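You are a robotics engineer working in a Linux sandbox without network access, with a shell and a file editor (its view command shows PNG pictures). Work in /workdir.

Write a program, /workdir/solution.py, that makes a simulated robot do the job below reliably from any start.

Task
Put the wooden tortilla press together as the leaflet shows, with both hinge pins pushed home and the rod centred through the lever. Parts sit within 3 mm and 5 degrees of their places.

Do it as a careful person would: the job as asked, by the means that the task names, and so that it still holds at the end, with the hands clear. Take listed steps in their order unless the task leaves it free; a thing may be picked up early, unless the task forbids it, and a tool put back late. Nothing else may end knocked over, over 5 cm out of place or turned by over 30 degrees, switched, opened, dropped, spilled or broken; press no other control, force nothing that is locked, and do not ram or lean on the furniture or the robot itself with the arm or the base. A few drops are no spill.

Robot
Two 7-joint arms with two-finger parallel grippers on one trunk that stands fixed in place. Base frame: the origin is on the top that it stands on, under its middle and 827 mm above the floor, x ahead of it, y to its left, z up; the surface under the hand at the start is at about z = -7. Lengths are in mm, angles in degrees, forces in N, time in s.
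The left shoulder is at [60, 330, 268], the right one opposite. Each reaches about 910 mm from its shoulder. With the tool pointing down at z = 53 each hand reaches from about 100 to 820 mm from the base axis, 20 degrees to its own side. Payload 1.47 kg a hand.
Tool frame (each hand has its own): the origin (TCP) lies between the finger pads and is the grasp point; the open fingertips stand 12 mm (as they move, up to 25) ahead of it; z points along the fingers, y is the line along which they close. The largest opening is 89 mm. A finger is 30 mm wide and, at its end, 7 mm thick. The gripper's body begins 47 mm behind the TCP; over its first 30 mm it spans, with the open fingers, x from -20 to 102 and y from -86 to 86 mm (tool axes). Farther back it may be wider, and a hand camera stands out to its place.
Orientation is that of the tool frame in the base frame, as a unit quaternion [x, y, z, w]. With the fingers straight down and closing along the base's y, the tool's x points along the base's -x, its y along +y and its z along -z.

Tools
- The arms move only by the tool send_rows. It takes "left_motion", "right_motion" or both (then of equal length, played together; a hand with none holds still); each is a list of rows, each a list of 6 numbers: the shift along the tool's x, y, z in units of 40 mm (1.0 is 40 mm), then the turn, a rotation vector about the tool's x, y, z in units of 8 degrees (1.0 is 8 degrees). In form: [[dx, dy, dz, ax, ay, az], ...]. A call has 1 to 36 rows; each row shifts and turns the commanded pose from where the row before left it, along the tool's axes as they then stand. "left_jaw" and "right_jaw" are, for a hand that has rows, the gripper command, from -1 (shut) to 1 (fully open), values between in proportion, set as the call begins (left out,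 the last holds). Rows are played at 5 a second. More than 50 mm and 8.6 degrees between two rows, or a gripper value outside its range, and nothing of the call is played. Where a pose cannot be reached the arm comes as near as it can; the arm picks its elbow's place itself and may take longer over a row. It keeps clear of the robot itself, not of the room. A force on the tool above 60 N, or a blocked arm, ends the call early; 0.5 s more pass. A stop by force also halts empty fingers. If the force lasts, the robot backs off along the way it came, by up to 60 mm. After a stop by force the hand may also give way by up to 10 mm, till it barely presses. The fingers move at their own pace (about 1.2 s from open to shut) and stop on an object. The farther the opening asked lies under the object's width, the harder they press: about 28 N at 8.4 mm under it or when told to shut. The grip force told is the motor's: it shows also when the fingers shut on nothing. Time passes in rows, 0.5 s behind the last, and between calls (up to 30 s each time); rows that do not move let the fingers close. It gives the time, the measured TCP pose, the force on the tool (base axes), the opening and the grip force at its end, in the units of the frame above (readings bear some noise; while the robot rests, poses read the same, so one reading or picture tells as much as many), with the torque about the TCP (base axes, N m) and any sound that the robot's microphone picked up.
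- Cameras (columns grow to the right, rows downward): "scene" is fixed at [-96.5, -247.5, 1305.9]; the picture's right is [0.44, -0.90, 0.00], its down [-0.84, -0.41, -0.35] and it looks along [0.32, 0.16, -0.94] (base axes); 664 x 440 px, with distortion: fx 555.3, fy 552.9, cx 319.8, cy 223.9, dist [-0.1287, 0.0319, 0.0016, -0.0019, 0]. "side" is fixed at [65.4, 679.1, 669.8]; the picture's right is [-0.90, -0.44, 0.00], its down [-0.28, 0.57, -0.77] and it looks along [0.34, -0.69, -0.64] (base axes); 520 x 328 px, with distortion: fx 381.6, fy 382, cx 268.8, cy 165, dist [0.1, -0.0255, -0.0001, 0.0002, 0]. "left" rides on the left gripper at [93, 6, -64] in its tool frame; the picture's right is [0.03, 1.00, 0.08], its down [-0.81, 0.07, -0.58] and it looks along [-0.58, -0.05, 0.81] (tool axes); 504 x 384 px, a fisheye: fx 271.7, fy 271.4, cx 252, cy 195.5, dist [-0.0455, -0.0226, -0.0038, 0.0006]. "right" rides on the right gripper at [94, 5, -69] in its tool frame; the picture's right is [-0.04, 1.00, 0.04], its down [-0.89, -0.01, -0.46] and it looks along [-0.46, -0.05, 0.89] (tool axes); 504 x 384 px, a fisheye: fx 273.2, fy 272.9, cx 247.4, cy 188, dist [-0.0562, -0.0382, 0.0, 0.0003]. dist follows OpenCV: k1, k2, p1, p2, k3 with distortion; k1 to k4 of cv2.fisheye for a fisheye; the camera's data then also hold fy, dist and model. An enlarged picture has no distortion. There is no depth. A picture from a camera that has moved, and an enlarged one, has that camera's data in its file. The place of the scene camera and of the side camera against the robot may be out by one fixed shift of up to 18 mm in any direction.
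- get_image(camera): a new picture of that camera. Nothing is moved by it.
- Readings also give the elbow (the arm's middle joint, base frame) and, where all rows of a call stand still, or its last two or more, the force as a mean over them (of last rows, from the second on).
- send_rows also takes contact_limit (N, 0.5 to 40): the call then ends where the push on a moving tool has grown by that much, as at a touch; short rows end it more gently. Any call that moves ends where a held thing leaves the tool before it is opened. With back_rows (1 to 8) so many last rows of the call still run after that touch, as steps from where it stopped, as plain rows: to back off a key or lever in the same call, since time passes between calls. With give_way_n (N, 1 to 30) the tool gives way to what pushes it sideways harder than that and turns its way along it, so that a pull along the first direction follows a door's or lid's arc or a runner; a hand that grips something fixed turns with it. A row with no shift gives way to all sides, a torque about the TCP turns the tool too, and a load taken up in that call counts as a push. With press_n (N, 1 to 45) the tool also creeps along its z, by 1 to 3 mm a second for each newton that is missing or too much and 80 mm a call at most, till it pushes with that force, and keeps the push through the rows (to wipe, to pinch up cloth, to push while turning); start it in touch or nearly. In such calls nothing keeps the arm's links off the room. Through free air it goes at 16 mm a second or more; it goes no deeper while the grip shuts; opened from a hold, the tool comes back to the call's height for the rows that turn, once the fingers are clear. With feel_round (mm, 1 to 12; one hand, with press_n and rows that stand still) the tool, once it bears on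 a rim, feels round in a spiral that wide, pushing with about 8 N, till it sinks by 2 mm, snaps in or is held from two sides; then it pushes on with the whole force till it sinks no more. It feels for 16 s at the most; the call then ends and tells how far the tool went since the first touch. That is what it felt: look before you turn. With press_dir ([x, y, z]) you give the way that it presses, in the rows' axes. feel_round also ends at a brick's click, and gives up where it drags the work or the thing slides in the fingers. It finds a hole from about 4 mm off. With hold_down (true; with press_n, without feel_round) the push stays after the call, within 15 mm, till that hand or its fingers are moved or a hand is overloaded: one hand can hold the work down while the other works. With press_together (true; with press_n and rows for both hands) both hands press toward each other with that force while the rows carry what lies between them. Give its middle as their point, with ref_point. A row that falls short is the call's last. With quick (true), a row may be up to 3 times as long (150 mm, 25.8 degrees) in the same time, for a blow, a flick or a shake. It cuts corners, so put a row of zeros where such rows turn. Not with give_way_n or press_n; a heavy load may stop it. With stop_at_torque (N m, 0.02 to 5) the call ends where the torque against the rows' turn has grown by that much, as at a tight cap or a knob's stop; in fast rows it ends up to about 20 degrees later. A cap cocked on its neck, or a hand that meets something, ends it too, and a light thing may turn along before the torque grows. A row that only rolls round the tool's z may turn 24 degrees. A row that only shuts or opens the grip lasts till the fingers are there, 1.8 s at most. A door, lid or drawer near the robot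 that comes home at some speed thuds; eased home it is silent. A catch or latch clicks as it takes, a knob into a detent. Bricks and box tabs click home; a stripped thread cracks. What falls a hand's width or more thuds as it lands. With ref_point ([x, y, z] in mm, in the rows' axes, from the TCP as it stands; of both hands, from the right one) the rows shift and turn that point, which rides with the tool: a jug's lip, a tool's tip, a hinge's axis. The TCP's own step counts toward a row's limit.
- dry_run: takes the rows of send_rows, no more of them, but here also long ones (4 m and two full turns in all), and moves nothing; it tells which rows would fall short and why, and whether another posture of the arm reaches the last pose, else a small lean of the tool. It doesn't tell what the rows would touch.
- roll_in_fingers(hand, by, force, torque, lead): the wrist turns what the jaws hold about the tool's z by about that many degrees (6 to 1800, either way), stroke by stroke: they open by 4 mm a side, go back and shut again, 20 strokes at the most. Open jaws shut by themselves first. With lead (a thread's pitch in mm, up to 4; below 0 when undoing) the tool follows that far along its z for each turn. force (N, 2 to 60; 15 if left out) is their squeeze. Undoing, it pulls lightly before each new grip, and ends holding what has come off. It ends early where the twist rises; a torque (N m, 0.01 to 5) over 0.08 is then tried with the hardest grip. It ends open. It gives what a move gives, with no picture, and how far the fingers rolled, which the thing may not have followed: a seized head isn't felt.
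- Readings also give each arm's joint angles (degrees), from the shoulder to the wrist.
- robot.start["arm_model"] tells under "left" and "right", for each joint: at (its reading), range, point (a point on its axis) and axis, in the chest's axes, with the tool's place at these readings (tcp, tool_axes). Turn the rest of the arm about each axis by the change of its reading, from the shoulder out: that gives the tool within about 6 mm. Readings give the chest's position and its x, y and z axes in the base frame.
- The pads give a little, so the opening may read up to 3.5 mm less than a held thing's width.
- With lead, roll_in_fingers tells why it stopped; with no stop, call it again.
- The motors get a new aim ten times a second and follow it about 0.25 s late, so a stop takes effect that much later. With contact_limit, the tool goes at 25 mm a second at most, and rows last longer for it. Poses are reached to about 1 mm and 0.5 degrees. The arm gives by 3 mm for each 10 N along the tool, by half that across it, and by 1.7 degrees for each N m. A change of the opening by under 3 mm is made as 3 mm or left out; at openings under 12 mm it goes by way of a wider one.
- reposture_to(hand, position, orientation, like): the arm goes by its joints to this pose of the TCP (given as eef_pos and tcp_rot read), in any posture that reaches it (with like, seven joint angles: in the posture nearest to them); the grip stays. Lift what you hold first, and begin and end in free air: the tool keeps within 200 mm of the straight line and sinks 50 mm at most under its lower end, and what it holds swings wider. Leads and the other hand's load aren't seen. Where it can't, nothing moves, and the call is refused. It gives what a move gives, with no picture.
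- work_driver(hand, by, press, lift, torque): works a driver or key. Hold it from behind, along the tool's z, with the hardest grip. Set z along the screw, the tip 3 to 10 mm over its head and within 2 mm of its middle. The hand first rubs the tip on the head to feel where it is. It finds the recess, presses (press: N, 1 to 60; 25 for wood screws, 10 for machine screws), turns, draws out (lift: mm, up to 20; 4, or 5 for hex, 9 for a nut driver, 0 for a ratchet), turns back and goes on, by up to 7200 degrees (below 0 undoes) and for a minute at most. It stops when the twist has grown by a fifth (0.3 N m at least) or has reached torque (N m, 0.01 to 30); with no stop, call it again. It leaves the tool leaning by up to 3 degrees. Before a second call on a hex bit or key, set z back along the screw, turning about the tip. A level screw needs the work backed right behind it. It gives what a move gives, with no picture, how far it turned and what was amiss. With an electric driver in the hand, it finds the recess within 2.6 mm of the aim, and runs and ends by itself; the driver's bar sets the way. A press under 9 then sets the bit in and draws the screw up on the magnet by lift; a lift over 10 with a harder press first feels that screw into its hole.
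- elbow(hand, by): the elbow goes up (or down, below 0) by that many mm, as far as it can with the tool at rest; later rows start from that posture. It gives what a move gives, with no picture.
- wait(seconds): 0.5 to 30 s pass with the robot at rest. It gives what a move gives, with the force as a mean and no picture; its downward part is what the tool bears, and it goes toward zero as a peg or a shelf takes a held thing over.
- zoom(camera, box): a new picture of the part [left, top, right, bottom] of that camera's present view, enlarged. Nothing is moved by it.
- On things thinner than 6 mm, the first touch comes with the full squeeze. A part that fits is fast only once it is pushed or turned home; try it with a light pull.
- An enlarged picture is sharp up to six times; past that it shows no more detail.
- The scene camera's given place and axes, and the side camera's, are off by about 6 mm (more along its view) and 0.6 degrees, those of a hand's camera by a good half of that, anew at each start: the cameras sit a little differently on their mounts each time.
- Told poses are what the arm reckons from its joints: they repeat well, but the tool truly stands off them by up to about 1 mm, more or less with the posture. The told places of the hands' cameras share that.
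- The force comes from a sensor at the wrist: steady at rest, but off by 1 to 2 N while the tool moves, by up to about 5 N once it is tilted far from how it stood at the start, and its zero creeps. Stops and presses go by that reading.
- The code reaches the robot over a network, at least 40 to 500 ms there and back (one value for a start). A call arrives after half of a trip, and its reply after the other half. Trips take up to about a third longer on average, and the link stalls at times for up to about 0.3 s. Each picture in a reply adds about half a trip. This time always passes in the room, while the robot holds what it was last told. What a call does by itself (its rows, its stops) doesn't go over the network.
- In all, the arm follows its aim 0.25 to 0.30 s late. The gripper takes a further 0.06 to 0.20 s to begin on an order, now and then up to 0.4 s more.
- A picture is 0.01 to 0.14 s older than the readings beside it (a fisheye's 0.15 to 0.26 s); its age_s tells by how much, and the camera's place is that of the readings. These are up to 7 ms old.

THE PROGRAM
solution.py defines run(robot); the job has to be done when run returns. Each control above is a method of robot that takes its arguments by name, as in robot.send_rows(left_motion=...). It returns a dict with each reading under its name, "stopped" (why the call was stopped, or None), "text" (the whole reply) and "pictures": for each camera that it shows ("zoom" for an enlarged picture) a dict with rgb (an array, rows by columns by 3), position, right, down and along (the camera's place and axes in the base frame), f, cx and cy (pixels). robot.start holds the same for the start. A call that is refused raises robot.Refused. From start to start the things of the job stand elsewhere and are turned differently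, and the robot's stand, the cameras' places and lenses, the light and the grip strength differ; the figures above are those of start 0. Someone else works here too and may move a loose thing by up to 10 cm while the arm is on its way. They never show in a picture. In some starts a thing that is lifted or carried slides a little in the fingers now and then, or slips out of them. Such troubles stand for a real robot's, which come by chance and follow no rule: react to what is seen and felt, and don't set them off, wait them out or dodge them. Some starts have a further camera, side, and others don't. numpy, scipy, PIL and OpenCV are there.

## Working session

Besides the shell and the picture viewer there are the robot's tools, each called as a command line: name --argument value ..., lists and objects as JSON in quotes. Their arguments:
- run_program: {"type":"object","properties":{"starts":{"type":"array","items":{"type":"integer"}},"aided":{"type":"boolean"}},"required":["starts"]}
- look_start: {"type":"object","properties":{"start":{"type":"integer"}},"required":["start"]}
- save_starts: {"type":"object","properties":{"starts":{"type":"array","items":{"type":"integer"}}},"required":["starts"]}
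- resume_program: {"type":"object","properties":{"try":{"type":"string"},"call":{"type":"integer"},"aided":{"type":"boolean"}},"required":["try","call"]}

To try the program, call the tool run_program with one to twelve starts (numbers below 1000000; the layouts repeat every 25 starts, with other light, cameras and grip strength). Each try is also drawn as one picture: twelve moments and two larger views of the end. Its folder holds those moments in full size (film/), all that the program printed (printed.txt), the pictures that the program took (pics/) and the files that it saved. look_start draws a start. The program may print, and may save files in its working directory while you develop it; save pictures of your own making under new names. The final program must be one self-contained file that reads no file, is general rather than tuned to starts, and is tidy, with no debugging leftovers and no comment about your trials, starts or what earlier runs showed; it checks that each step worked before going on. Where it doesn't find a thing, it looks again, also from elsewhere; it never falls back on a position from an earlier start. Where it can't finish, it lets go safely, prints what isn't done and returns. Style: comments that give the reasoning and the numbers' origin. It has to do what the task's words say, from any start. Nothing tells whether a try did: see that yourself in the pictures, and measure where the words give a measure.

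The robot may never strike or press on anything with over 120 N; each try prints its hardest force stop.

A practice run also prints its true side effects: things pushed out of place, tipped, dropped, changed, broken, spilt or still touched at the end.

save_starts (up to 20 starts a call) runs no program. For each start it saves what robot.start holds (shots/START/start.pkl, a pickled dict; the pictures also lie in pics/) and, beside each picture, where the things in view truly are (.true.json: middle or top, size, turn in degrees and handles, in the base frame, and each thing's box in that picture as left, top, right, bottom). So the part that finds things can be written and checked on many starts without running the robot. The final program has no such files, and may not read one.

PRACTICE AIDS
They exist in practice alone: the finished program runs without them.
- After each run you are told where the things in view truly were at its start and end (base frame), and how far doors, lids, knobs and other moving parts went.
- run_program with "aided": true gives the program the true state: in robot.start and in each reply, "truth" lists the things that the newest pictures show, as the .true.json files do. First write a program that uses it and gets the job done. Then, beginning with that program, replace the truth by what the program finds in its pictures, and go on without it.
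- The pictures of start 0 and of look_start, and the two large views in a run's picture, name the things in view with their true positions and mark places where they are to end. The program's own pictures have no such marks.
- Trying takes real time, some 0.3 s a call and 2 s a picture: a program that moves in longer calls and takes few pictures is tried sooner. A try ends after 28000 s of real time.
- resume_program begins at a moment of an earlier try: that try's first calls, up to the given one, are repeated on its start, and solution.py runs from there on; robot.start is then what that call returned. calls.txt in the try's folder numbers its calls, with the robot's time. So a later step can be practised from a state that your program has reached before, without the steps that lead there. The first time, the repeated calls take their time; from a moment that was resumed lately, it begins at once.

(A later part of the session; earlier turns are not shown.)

```bash
cd /workdir && ls && wc -l src/*.py
```

```text
build.py
det.sh
dev
ev.sh
lg.sh
mont.py
pics
plan.sh
rod.sh
runs
seg.sh
shots
solution.py
src
start0
sub.py
tr.sh
v
    88 src/a_geom.py
   334 src/b_shapes.py
    87 src/c_arm.py
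   238 src/d_vision.py
   271 src/e_detect.py
   243 src/f_hand.py
   621 src/g_plan.py
   597 src/h_job.py
  2479 total
```

```bash
cd /workdir && cat src/h_job.py | head -420
```

```text
# ---------------------------------------------------------------------------
# The job
# ---------------------------------------------------------------------------

# Limits in mm sideways, mm in height (which is seen less well) and degrees; the task's are 3 mm and 5 degrees.
SEATED = np.array([1.7, 2.5, 3.5])  # for a part that has just been put in
IN_PLACE = np.array([2.4, 3, 4.5])  # later on, when the others have shifted it in its play
MOST_MOVES, MOST_SETBACKS = 24, 10  # for each step of the leaflet


def landmarks(things, near=None, within=np.inf):
    """Some points on things' edges as seen from above, and the radius of a ball round them."""
    T = things[0].T
    points = carry(T, Group(things).outline(carry(inv(T), T[:3, 3] + 500 * Z))[:, :3])
    if near is not None:
        points = points[np.linalg.norm(points - near, axis=1) < within]
    points = points[::max(1, len(points) // 60)]
    return points, ball(points, 25)[1]


def seat_mouth(goal, part):
    """The point of a part at its goal, in its own frame, where it has to fit closely."""
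    boxes = part.shape.boxes
    if part.kind == "plate":
        return boxes[1].mean(0)
    if part.kind == "lever":
        return np.array([0, boxes[0, 0, 1] + 13, 0])
    way = unit(goal.run)
    return way * (reach(part.shape, way) + 8) - goal.run


class Job:
    def __init__(self, robot):
        self.robot = robot
        self.hands = [Hand(robot, name) for name in HANDS]
        self.bench = Bench(self.hands)
        self.hand = self.hands[0]  # the one at work
        self.held = None  # the part in its fingers, with the pose at which it lay
        self.unseen = None  # a part that has been moved and not looked at since
        self.lost = True  # whether the bench has to be surveyed before the next move
        self.suspect = False  # whether the mounted parts have to be inspected before the next move
        self.moves, self.setbacks = Counter(), Counter()  # by the kind of part that was due
        self.surveyed = None  # where the base lay at the last survey
        self.asides = itertools.cycle((0, 35, -30))  # no survey repeats the places of the one before

    # -- getting about ------------------------------------------------------

    def swing(self, hand, q):
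        """Go to a posture; tells whether there was a way."""
        try:
            if np.abs(q - hand.q).max() > 12 or max(gap(hand.T, hand.arm.tool_at(q))) > 2:
                for posture in Route(self.bench, hand, q).postures():
                    hand.swing(posture)
        except NoWay:
            note("  NOWAY", hand.name, hand.q.round(), q.round(), traceback.format_exc()[-40:-1])  # dev
            return False
        return True

    def go_above(self, path, load):
        """Swing to above the first pose of a path, in a posture that suits all of it."""
        bench, hand = self.bench, self.hand
        above = bench.aloft(hand, path[0], load)
        for postures, _ in itertools.islice(bench.postures(hand, [above] + path, bench.solids()), 4):
            if self.swing(hand, postures[0]) and hand.reaches(path):
                return postures
        hand.refused.append(above)
        raise NoWay("out of reach")

    def rise(self, hand):
        above = self.bench.aloft(hand, hand.aim, hand.load)
        if above[2, 3] > hand.aim[2, 3] + 3:
            hand.glide(above)

    def lift(self):
        """Lift the load. Where there is room it goes aslant: away from the table's edge, lest it
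        fall over that, and from the arms' columns, lest it brush them."""
        bench, hand = self.bench, self.hand
        beside = clearance(hand.solids(hand.aim, hand.width, hand.load), bench.trunk, 25)
        away = bench.inward(hand.aim[:3, 3]) + 3 * (25 - beside) * X
        things = np.concatenate([thing.solids() for thing in bench.things()])
        for slant in (away, 0.4 * away) if np.linalg.norm(away) > 20 else ():
            ends = [raised(hand.aim, 8), pose(at=slant) @ bench.aloft(hand, hand.aim, hand.load)]
            swept = np.concatenate([hand.solids(T, hand.width, hand.load) for T in np.linspace(*ends, 16)])
            if clearance(swept, things, 5) > 4 and clearance(swept, bench.trunk, 5) > min(4, beside - 1) \
                    and hand.reaches(ends):
                note("  slant", hand.load.kind, round(beside, 1), away, slant)  # dev
                hand.glide(ends[0])
                hand.glide(ends[1])
                break
        self.rise(hand)

    def park(self, hand):
        self.rise(hand)
        return self.swing(hand, hand.parked)

    def use(self, hand):
        """Let one hand have the table to itself: the other waits out to its side."""
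        other = self.bench.other(hand)
        if not self.park(other) and not (self.park(hand) and self.park(other)):  # it may be hemmed in
            raise NoWay("an arm cannot get out of the way")
        self.hand = hand

    # -- looking ------------------------------------------------------------

    def overview(self, hand, aside):
        """Views of a hand's half of the table from 400 mm, overlapping by two thirds. The far
        row is seen leaning outward and the near row inward, which keeps the arm within its reach."""
        self.use(hand)
        views = []
        for row, (x, tilt) in enumerate(((210, 8), (375, 0), (540, -12))):
            for y in (365, 255, 145, 45)[::(-1) ** row]:
                target = np.array([x + aside, hand.side * (y - aside), 0])
                T = turn(Y, tilt) @ turn(X, -8 * hand.side) @ turn(Z, 90 * hand.side) @ DOWN
                T[:3, 3] = target - T[:3, :3] @ (400 * turn(Y, -18)[:3, 2] + hand.mount[:3, 3])
                postures, _ = self.bench.posture(hand, [T], self.bench.solids())
                if postures is not None and self.swing(hand, postures[0]):
                    hand.jaws(Hand.OPEN)
                    hand.rest()
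                    if not hand.calibrated:
                        hand.calibrate()
                    views += hand.views(target, 225)
        return views

    def survey(self):
        """Find everything on the table anew; what is missing is looked for from other places too."""
        overviews = []
        for _ in range(2):
            aside = next(self.asides)
            overviews += [self.overview(hand, aside) for hand in (self.hand, self.bench.other(self.hand))]
            keep_survey(self, overviews)  # dev
            missing = Stocktaking(self.bench, overviews).run()
            note("SURVEY", len(overviews), "missing", missing)  # dev
            if not missing:
                break
        if set(missing) - set(KIT):
            raise Lost(f"the {missing[0]} is nowhere to be seen")
        self.lost, self.unseen, self.surveyed = False, None, self.bench.base.T

    def look(self, points, radius, liked, without):
        """Views of some points from two well-spaced places."""
        hand, views = self.hand, []
        for _ in range(2):
            places = self.bench.viewpoints(hand, points, radius, liked, [view.T[:3, 3] for view in views],
                                           self.bench.things(without))
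            if not any(self.swing(hand, q) for q in itertools.islice(places, 8)):
                raise Lost("no place to look from")
            hand.jaws(Hand.OPEN)
            hand.rest()
            views += hand.views(ball(points)[0], radius)
        return views

    def refit(self, part, views, doubt=3.0, guesses=(), seat=None):
        """Correct a part's pose from views, trying other `guesses` of it too. Heights are told poorly
        from above, so a part that fits about as well flat on the ground, or level with its `seat`,
        is taken to lie so."""
        others, length = self.bench.things([part]), np.ptp(part.shape.boxes, axis=(0, 1)).max()

        def attempt(T, doubt):
            return fit_firmly(part.shape, T, views,
                              freedom(T, pose(), (doubt, doubt, 0.7), np.array([20, 20, 60 * doubt]) / length),
                              freedom(T, pose(), doubt, 70 * doubt / length), others)

        found = max((attempt(T, doubt) for T in [part.T, *guesses]),  # a lever's bore, if on top, is plain to see
                    key=lambda f: f.score - 0.04 * abs(f.T[2, 0]) * (part.kind == "lever"))
        flat = found.T if seat else self.bench.laid_flat(part, upright(part.kind, found.T))
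        if max(gap(flat, nearest_form(part.kind, found.T, flat))) > 3.5:
            level = fit(part.shape, flat, views, freedom(flat, pose(), (doubt, doubt, 0.7), (0, 0, 2)), others)
            note("  flat", round(level.score, 2), offset(flat, level.T), "free", round(found.score, 2), offset(flat, found.T))  # dev
            found = level if level.score > found.score - 0.1 else found
        if part.kind in ROUND:
            found = crosswise(part.shape, found, views, others)
            slid = attempt(lengthwise(part.shape, found.T, views, others), 1.0 if part.kind == "rod" else 3.0)
            found = slid if part.kind == "rod" or slid.score > found.score else found
        if seat:
            T, play = self.bench.lodged(part.kind, found.T, seat), 0.6 * (part.kind == "rod")
            if part.kind in ROUND:
                T = self.bench.lodged(part.kind, lengthwise(part.shape, T, views, others), seat)
            level = fit(part.shape, T, views, freedom(T, T, (1.2, 1.2, play), (0, play, 70 / length + play)), others)
            note("  level", round(level.score, 2), offset(T, level.T), "free", round(found.score, 2), offset(T, found.T))  # dev
            found = level if level.score > found.score - 0.1 else found
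        note("refit", part.kind, len(views), round(found.score, 2), round(found.paint, 2), offset(part.T, found.T))  # dev
        show("refit", views, [part.at(found.T)], others)  # dev
        if found.score < FOUND or found.paint < PAINTED - 0.6 * (found.score > 0.6):  # glare may wash it out
            self.bench.doubted.append(part.at(part.T))
            raise Lost(f"the {part.kind} is not where it was")
        part.T = end_for_end(part.shape, found.T, views, others) if "post" in part.kind else upright(part.kind, found.T)

    def refit_press(self, views, about, doubt=3.0):
        """Correct the pose of the base, and all that is mounted on it, from views. As the parts
        shift in their play, the base alone has the last word where two views show it."""
        bench = self.bench

        def attempt(things, doubt):
            T = bench.base.T
            spread = freedom(T, pose(), (doubt, doubt, doubt / 2), (0, 0, doubt / 4))
            options = dict(others=bench.things(things), about=carry(inv(T), about), most=450)
            if len(views) > 1:
                return fit(Group(things), T, views, spread, **options)
            level = freedom(T, pose(), (1.2, 1.2, 0.15), (0, 0, 0.3))  # one view hardly tells the height
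            return fit_firmly(Group(things), T, views, level, spread, clearly=0.1, **options)

        found = attempt(bench.press, doubt)
        note("refit press", len(views), round(found.score, 2), offset(pose(bench.base.T[:3, :3], about), found.T @ inv(bench.base.T) @ pose(bench.base.T[:3, :3], about)))  # dev
        show("press", views, [t.at(found.T @ inv(bench.base.T) @ t.T) for t in bench.press], bench.things(bench.press))  # dev
        if found.score < FOUND - 0.1:
            raise Lost("the base is not where it was")
        bench.put_press(found.T)
        found = attempt([bench.base], 1.2)
        if len(views) > 1 and found.score > FOUND:
            note("  base alone", round(found.score, 2), offset(bench.base.T, found.T))  # dev
            bench.put_press(found.T)
        self.lost |= gap(self.surveyed, bench.base.T)[0] > 5  # the board and all on it may have slid along

    def glance(self, mouth):
        """With a load in hand, refit the press from the part of it that the camera sees nearest to a point."""
        bench, hand = self.bench, self.hand
        eye, T = (hand.T @ hand.mount)[:3, 3], bench.base.T
        points = carry(T, Group(bench.press).outline(carry(inv(T), eye))[::8, :3])
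        points = points[~hidden(points, eye, hand.in_sight(hand.T))]
        points = points[[hand.window(hand.T, point, 8)[1] > 0.99 for point in points]]
        distances = np.linalg.norm(points - mouth, axis=1)
        points = points[distances < distances.min(initial=np.inf) + 60]
        note("  glance", len(points))  # dev
        views = hand.views(*ball(points, 15)) if len(points) > 10 else []
        if views:
            self.refit_press(views, mouth, 2.0)

    def refit_load(self):
        """See how the part sits in the fingers, and tell whether that is still about as it was
        taken. The pads let it sag along their plane and swing about their middle."""
        hand, load = self.hand, self.hand.load
        hand.rest()
        points = carry(hand.T @ load.T, load.shape.outline(carry(inv(load.T), hand.mount[:3, 3]))[:, :3])
        views = hand.views(*((carry(hand.T, (45, 0, 25)), 100) if load.kind in FLAT else ball(points, 14)))
        if load.kind in FLAT:
            views += hand.views(carry(hand.T, (-50, 0, 10)), 80)
        for view in views:
            view.T, view.near = hand.mount, [gripper_in_sight(pose(), hand.width + 1)]
        pads, plumb = shift(z=15), turn(Y, np.degrees(np.arctan2(-hand.T[2, 0], -hand.T[2, 2])))
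        shape = ByItsEnds(load.shape) if load.kind == "rod" else load.shape
        tight = ((0.7, 0.4, 0.3), (0.2, 0.2, 0.5)) if load.kind in ROUND else ((0.3, 0.2, 0.3), 0.2)

        def attempt(swing, sag):
            # One view tells distance poorly, so the pose from the grasp stands unless the part has slid.
            T = pose(at=sag * plumb[:3, 2]) @ pads @ turn(Y, swing) @ inv(pads) @ load.T
            return fit_firmly(shape, T, views, freedom(T, pose(), *tight, 0.7),
                              freedom(T, plumb, (0.7, 0.4, 3), (0.5, 0.8 if load.kind in ROUND else 3, 0.7), 0.7),
                              about=carry(inv(T), pads[:3, 3]), tolerance=0.4, most=400,
                              clearly=0.17 if "post" in load.kind else 0.07)  # a mortise passes for a tenon

        found = attempt(0, 0)
        if found.score < FOUND + 0.15:
            found = max([found] + [attempt(swing, sag) for swing in range(-32, 33, 8) for sag in (2, 8)],
                        key=lambda f: f.score - gap(f.T, load.T)[1] / 300)
        note("in hand", load.kind, round(found.score, 2), round(found.size, 3), offset(pads, found.T @ inv(load.T) @ pads))  # dev
        show("hand", views, [load.at(found.T)], [])  # dev
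        steady = found.score > FOUND - 0.1 and gap(found.T, load.T)[1] < 10
        if found.score > FOUND - 0.1:
            load.T = found.T
        return steady

    def check(self, part):
        """See where a part has come to lie, and against the base if it was put into a seat."""
        bench, seat = self.bench, self.bench.seat_of(part)
        self.use(self.hand)
        points, radius = landmarks([part])
        views = self.look(points, max(radius, 80), self.hand.aim, [part])
        guesses = []
        if seat:
            self.refit_press(views, part.T[:3, 3])
            T = bench.lodged(part.kind, part.T, seat)
            guesses = [lengthwise(part.shape, T, views, bench.things([part])) if part.kind in ROUND else T]
        self.refit(part, views, guesses=guesses, seat=seat)
        self.unseen = None
        note("SEEN", part.kind, seat and bench.misfit(part, seat))  # dev

    # -- handling -----------------------------------------------------------

    def confirm(self, move):
        """Views from near by which bear out that a part lies as its move was planned."""
        part, planned = move.part, move.part.T
        views = self.look(*landmarks([part]), part.T @ move.grasp.T, [part])
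        twins = [turn(X, 180)] * ("post" in part.kind) + [turn(Y, 90), turn(Y, -90)] * (part.kind == "lever")
        self.refit(part, views, guesses=[part.T @ twin for twin in twins])  # from far off they look alike
        if max(gap(nearest_form(part.kind, planned, part.T), part.T)) > 4:
            raise Trouble(f"the {part.kind} lies otherwise than thought")
        return views

    def take(self, move):
        bench, hand, part, grasp = self.bench, move.hand, move.part, move.grasp
        views = self.confirm(move)
        pick = part.T @ grasp.T
        hand.jaws(move.opening)
        self.go_above([pick], part.at(inv(grasp.T)))
        above = hand.aim
        over = extent(part.solids())[1] + 12 - extent(placed(pick, finger_boxes(move.opening)))[0]
        hand.lower(backed(pick, over))
        hand.rest()
        last = hand.views(carry(pick, (0, 0, 15)), 55)
        self.refit(part, views + last, 1.0)
        if Evidence(part.shape, part.T, last, 5, bench.things([part])).score(0.9)[0] < FOUND / 2:
            raise Lost(f"the {part.kind} has been moved")
        pick = part.T @ grasp.T
        hand.glide(backed(pick, over - 7))
        hand.lower(pick)
        hand.jaws(0)
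        if not -4 < hand.width - grasp.width < 2:
            hand.jaws(move.opening)
            hand.refused.append(above)
            raise Lost(f"the fingers missed the {part.kind}")
        # The pads centre the part between them; in their plane it stays where it was.
        hand.load = part.at(nudge(offset(hand.T, pick) * [1, 0, 1, 0, 1, 0]) @ inv(grasp.T))
        hand.load_width, self.held = hand.width, part
        bench.loose.remove(part)

    def let_go(self):
        hand, part = self.hand, self.held
        part.T = upright(part.kind, hand.T @ hand.load.T)
        hand.load, self.unseen = None, part
        self.bench.loose.append(part)
        hand.jaws(hand.width + 10)
        hand.glide(backed(hand.aim, 35))
        self.rise(hand)

    @contextlib.contextmanager
    def held_down(self, goal, postures):
        """A pin takes 6 to 20 N and the press slides at about 6, so meanwhile the other
        hand presses it down, giving way sideways so as not to drag it."""
        if goal.seat.kind != "pin":
            yield
            return
        helper = self.bench.other(self.hand)
        helper.jaws(0)
        for _, q, T in itertools.islice(Planner(self.bench, []).brace(self.hand, goal, postures), 8):
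            if self.swing(helper, q) and helper.reaches([T]):
                break
        else:
            self.hand.refused.append(self.hand.arm.tool_at(postures[0]))
            raise NoWay("the other hand cannot hold the press")
        note("BRACE", helper.name, T[:3, 3], round(lean(T)))  # dev
        helper.lower(raised(T, 8))
        helper.press(-Z, 38, 17, give_way_n=2, hold_down=True)
        try:
            if abs(helper.T[2, 3] - T[2, 3]) > 10:
                raise Lost("the other hand missed the press")
            yield
        finally:
            helper.press(-Z, 1, 10, give_way_n=2)
            self.use(self.hand)

    def insert(self, goal, feeling):
        """Move the load along the last stretch to its goal; tells whether it went in."""
        hand, kind = self.hand, self.held.kind
        way, length = unit(goal.run), np.linalg.norm(goal.run)
        start, mouth, inside, end = (goal.T @ pose(at=by * way) @ inv(hand.load.T)
                                     for by in (-length, 4 - length, 14 - length, 0 if kind == "rod" else 2))
        forward = goal.T[:3, :3] @ way

        def advance(aside):
            if kind == "pin":  # 7 mm in, or if it bears a light pull, it can be pushed on from behind
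                if hand.drive(end, 22) < length - 15:
                    return True
                hand.glide(mouth, 5, contact_limit=4)
                return bool(hand.stopped)
            if kind == "rod":  # once through the post, so is the rod
                return hand.coax(end, 2.5) or (hand.T - start)[:3, 3] @ forward > 30
            for limit in (4, 8, 12):  # passing a chamfer may take more than the first
                hand.glide(aside @ end, 8, contact_limit=limit)
                if (end - hand.T)[:3, 3] @ forward < 5.5:
                    return True
            return False

        # Plate and lever have a millimetre to spare on either side, no chamfer, and tilt in the fingers
        # from about 5 N on. So they touch lightly here and there till they pass.
        for by in (0, 1.3, -1.3, 2.6, -2.6) if kind in FLAT else (0,):
            aside = pose(at=by * goal.T[:3, 0])
            hand.glide(aside @ mouth)
            if kind in FLAT:
                hand.glide(aside @ inside, 3, contact_limit=2)
            if not hand.stopped and advance(aside):
                return True
            if feeling and "post" in kind:  # the other parts would be levered out of the fingers
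                hand.press(forward, 8, 2, feel_round=5)
                if advance(pose(at=(hand.T - mouth)[:3, 3] * (1, 1, 0))):
                    return True
            hand.glide(aside @ mouth, 15)
        hand.glide(start, 15)
        return False

    def transfer(self, move):
        """Bring a part to its goal. A seat is looked at beforehand, while the hand is free to turn."""
        bench, hand, part, goal = self.bench, move.hand, move.part, move.goal
        if not goal.seat:
            if not hand.load:
                self.take(move)
                self.lift()
            return self.set_down(goal)
        on_base, mouth = inv(bench.base.T) @ goal.T, carry(goal.T, seat_mouth(goal, part))
        views = self.look(*landmarks(bench.press, mouth, 110 if part.kind == "plate" else 60),
                          way_in(goal)[0] @ move.grasp.T, bench.press)
        self.refit_press(views, mouth)
        self.take(move)
        if bench.locked(part) or part.kind in FLAT and (bench.misfit(part, goal.seat) < (7, 2.5, 5)).all():  # a shove
            hand.glide(bench.base.T @ on_base @ inv(hand.load.T), 4, contact_limit=4)
            return self.let_go()
        self.lift()

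        def aim(at_seat=True):
            if not self.refit_load():
                raise Trouble(f"the {part.kind} has turned in the fingers")
            if at_seat:
                self.glance(mouth)
            return goal._replace(T=bench.base.T @ on_base)

        postures = self.go_above([T @ inv(hand.load.T) for T in way_in(goal)], hand.load)
        goal = aim()
        hand.lower(way_in(goal)[0] @ inv(hand.load.T))
        with self.held_down(goal, postures):
```

```bash
cd /workdir && sed -n 420,600p src/h_job.py
```

```text
        with self.held_down(goal, postures):
            for feeling in (False, True):
                if self.insert(aim(part.kind != "plate"), feeling):  # the plate now hides its seat
                    return self.let_go()
            self.rise(hand)
            raise Trouble(f"the {part.kind} does not go in")

    def set_down(self, goal):
        """Lower the load till it bears. What stops it well above its place is no ground to leave it on."""
        hand = self.hand
        self.go_above([T @ inv(hand.load.T) for T in way_in(goal)], hand.load)
        above, steady = hand.aim, self.refit_load()
        T = goal.T @ inv(hand.load.T)
        hand.glide(self.bench.aloft(hand, T, hand.load))
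        hand.glide(raised(T, 12), 25, contact_limit=6)
        if steady and hand.T[2, 3] > T[2, 3] + 25:
            hand.refused.append(above)
            raise Lost(f"something is in the {self.held.kind}'s way")
        hand.glide(raised(T, -4), 6, contact_limit=4)
        self.let_go()

    def push(self, move):
        """Push a part that is stuck in its bore on with the shut fingers; a pin, till its head bears."""
        hand, part, goal = self.hand, move.part, move.goal
        start, _, end = path = [T @ move.grasp.T for T in way_in(goal)]
        forward = goal.T[:3, 0] * np.sign(goal.run[0])
        hand.jaws(0)
        with self.held_down(goal, self.go_above(path, part.at(inv(move.grasp.T)))):
            self.unseen = part
            hand.glide(start, 20, contact_limit=3)
            if hand.stopped:
                raise Trouble(f"the fingers came down on the {part.kind}")
            if part.kind == "pin":
                home = hand.drive(pose(at=3 * forward) @ end, min(28 + 4 * self.setbacks["pin"], 44)) < 7
            else:  # the rod's end clings to the fingers, which lift it into line within 8 mm, lest it jam
                lined_up = pose(at=min(0, 15 - (end - start)[:3, 3] @ forward) * forward) @ end
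                hand.glide(pose(at=6.5 * forward) @ start, 5, contact_limit=2)
                home = hand.coax(lined_up, 3) and (gap(lined_up, end)[0] < 0.5 or hand.coax(end, 3))
            part.T = pose(at=-max(0, (end - hand.T)[:3, 3] @ forward) * forward) @ goal.T
            hand.glide(pose(at=-6 * forward) @ hand.aim)
            self.rise(hand)
        if not home:
            raise Trouble(f"the {part.kind} sticks")

    def drag(self, move):
        """Draw a part along under the shut fingertips, which hold better than its ground does."""
        hand, run = self.hand, move.goal.T[:3, :3] @ move.goal.run
        self.confirm(move)
        start = move.part.T @ move.grasp.T
        hand.jaws(0)
        self.go_above([start, pose(at=run) @ start], None)
        hand.lower(raised(start, 8))
        self.lost = True  # it may turn or roll on the way
        hand.press(-Z, 4, 8, run)
        self.rise(hand)

    # -- the leaflet's steps ------------------------------------------------

    def leniency(self, part):
        """A misfit that many moves do not mend is rather in the measurement."""
        return np.clip(0.25 * (self.moves[part.kind] - self.setbacks[part.kind] - 3 * KIT[part.kind]), 0, 1.5)

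    def empty(self, seats):
        """The seats that are not filled yet. Loose parts found seated join the press."""
        bench = self.bench
        for part, seat in itertools.product(list(bench.loose), seats):
            if part.kind == seat.kind and (bench.misfit(part, seat) < SEATED + self.leniency(part)).all():
                bench.loose.remove(part)
                bench.press.append(part)
        return [seat for seat in seats if not any(bench.engaged(part, seat) for part in bench.press)]

    def plan(self, seats, whim):
        """The next move. Nothing is put aside for a part that has not been seen from near by."""
        move = Planner(self.bench, seats, whim).next_move()
        if move.part.kind == seats[0].kind:
            return move
        for part in self.bench.loose:
            if part.kind == seats[0].kind:
                self.hand = self.hands[int(part.T[1, 3] < 0)]
                self.check(part)
        return Planner(self.bench, seats, whim).next_move()

    def make(self, move):
        note("MOVE", move.part.kind, move.hand.name, round(move.cost, 2), (move.part.T @ move.grasp.T)[:3, 3], "->", move.goal.T[:3, 3], bool(move.goal.seat), "lean", round(lean(move.part.T @ move.grasp.T)), round(lean(move.goal.T @ move.grasp.T)), move.grasp.T[:3, 3], move.grasp.T[:3, 0], move.opening)  # dev
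        self.use(move.hand)
        if move.grasp.width:
            self.transfer(move)
        elif move.goal.seat:
            self.push(move)
        else:
            self.drag(move)

    def inspect(self):
        """Measure every mounted part; what has left its place counts as loose again."""
        bench, views = self.bench, []
        self.use(self.hand)
        for y in (110, -110):
            points, radius = landmarks(bench.press, carry(bench.base.T, (0, y, 40)), 115)
            views += self.look(points, radius, self.hand.aim, bench.press)
        self.refit_press(views, bench.base.T[:3, 3])
        for part in bench.press[1:]:
            seat = bench.seat_of(part)
            bench.press.remove(part)  # if it is not found, the survey will look for it
            self.refit(part, views, 1.5, seat=seat)
            note("SEEN finally", part.kind, bench.misfit(part, seat))  # dev
            in_place = (bench.misfit(part, seat) < IN_PLACE + self.leniency(part)).all()
            (bench.press if in_place else bench.loose).append(part)
        self.suspect = False

    def work(self):
        """Move by move through the leaflet, starting afresh from what the cameras show after each setback."""
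        due = "base"
        while self.moves[due] <= MOST_MOVES:
            try:
                for hand in self.hands:
                    hand.rest()
                    self.rise(hand)
                whim = 0.5 * max(0, self.setbacks[due] - 1)
                if self.hand.load:  # it would be in the camera's way
                    self.make(Planner(self.bench, [], whim).put_back(self.hand, self.held))
                if self.lost:
                    self.survey()
                if self.unseen:
                    self.check(self.unseen)
                self.suspect |= not self.undone()
                if self.suspect:
                    self.inspect()
                if not self.undone():
                    return
                if self.lost:
                    continue
                seats, *_ = self.undone().values()
                whim, due = whim * (seats[0].kind == due), seats[0].kind
                self.moves[due] += 1
                self.make(self.plan(seats, whim))
            except Trouble as trouble:
                note("TROUBLE", repr(trouble))  # dev
                self.setbacks[due] += 1
                self.lost |= isinstance(trouble, Lost)
                self.suspect = self.setbacks[due] % 3 == 0
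                if self.setbacks[due] > MOST_SETBACKS:
                    raise
        raise Trouble(f"the {due} does not get to its place")

    def withdraw(self):
        """Leave with empty hands, clear of the work. A load for which no place can be
        planned is lowered where it is, till it bears."""
        hand = self.hand
        with contextlib.suppress(Trouble):
            if hand.load:
                self.rise(hand)
                self.set_down(Planner(self.bench, []).put_back(hand, self.held).goal)
        with contextlib.suppress(Trouble):
            if hand.load:
                lowest = extent(hand.solids(hand.aim, hand.width, hand.load))[0]
                hand.glide(raised(hand.aim, self.bench.table - lowest - 3), 25, contact_limit=4)
                self.let_go()
        for hand in (self.hand, self.bench.other(self.hand)):
            with contextlib.suppress(Trouble):
                self.park(hand)

    def undone(self):
        """The steps that are not done, each with its empty seats."""
        steps = leaflet_steps(self.bench.scale)
        return {step: empty for step, seats in steps.items() if (empty := self.empty(seats))}


def run(robot):
    job = Job(robot)
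    try:
        try:
            job.work()
        finally:
            job.withdraw()
    except (Trouble, robot.Refused) as trouble:
        print("Gave up:", trouble)
        print("Not done:", "; ".join(job.undone()) or "the last check of the finished press")
    note("DONE", list(job.undone()))  # dev
```

```bash
cd /workdir && (python dev/t_dry.py 0 1 2 3 4 5 > /tmp/dry_a.txt 2>&1 & python dev/t_dry.py 6 7 8 9 10 11 > /tmp/dry_b.txt 2>&1; wait); tail -n 30 /tmp/dry_a.txt /tmp/dry_b.txt
```

```text
==> /tmp/dry_a.txt <==
start 0
   undone {} 43s routes 121 3s max 0.2s legs [ 0 97 14 10] shR1 shL3 plR3 piL3 piL1 piR4 piR0 taR1 taL2 leL1 roL4 roL0
start 1
      route took 39
      route took 40
   undone {} 57s routes 120 4s max 0.7s legs [ 0 99  7 12  2] shR0 shL2 plR3 piL4 piL1 piL5 piL1 taR2 taR2 leR3 roR5 roR0
start 2
      NOWAY right [-160.   -6.    0.  113.    0.   73.    0.] [  25.   40.   45.   89.    5.   76. -125.] he arm")
NoWay: no free way for the arm
    TROUBLE NoWay('the other hand cannot hold the press')
   undone {} 117s routes 132 6s max 3.4s legs [  1 112  11   7   1] shR1 shR2 plL3 piL6 piL3 piL8 piL1s piL9s piR5 piR2 taR1 taR2 leL2 roL5 roL0
start 3
   undone {} 43s routes 118 3s max 0.2s legs [ 0 93 17  8] shR1 shL3 plR3 piL3 piL1 piR6 piR1 taR2 taR6 leR2 roR6 roR0
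start 4
   undone {} 51s routes 118 3s max 0.2s legs [ 0 95 14  8  1] shR1 shL2 plL2 piL3 piL1 piR5 piR1 taR1 taL9 leR3 roR6 roR0
start 5
   undone {} 53s routes 120 3s max 0.2s legs [ 0 95 16  9] shR1 shL2 plR3 piL4 piL1 piR4 piR0 taR1 taL3 leL1 roL5 roL0

==> /tmp/dry_b.txt <==
start 6
   undone {} 56s routes 123 2s max 0.2s legs [  0 103  16   4] shR1 shR1 plR1 piL4 piL1 piR9s piR4 piR1 taR1 taL3 leL2 roL5 roL1
start 7
   undone {} 49s routes 117 3s max 0.2s legs [ 0 96 13  8] shR0 shR2 plR2 piR3 piR1 piL4 piL1 taL1 taR3 leL2 roL5 roL0
start 8
   undone {} 62s routes 121 3s max 0.2s legs [  0 101  12   8] shR1 shR3 plR1 piR4 piR1 piL4 piL2 taL1 taL9s taR6 leL2 roL4 roL0
start 9
      route took 27
      route took 38
   undone {} 67s routes 134 5s max 0.8s legs [  0 101  26   3   3   1] shR10s shR5 shR12s shL6 plL3 piL4 piL1 piR5 piR1 taR1 taL11s taL5 leL2 roL4 roL0
start 10
   undone {} 55s routes 118 3s max 0.2s legs [ 0 97 14  7] shR1 shR2 plR1 piR3 piR1 piL4 piL1 taL1 taR2 leR2 roL6 roL1
start 11
   undone {} 120s routes 119 3s max 0.2s legs [ 0 95 13 10  1] shR1 shL2 plR3 piR3 piR1 piL6 piL1 taL2 taR3 leR2 roR5 roR0
```

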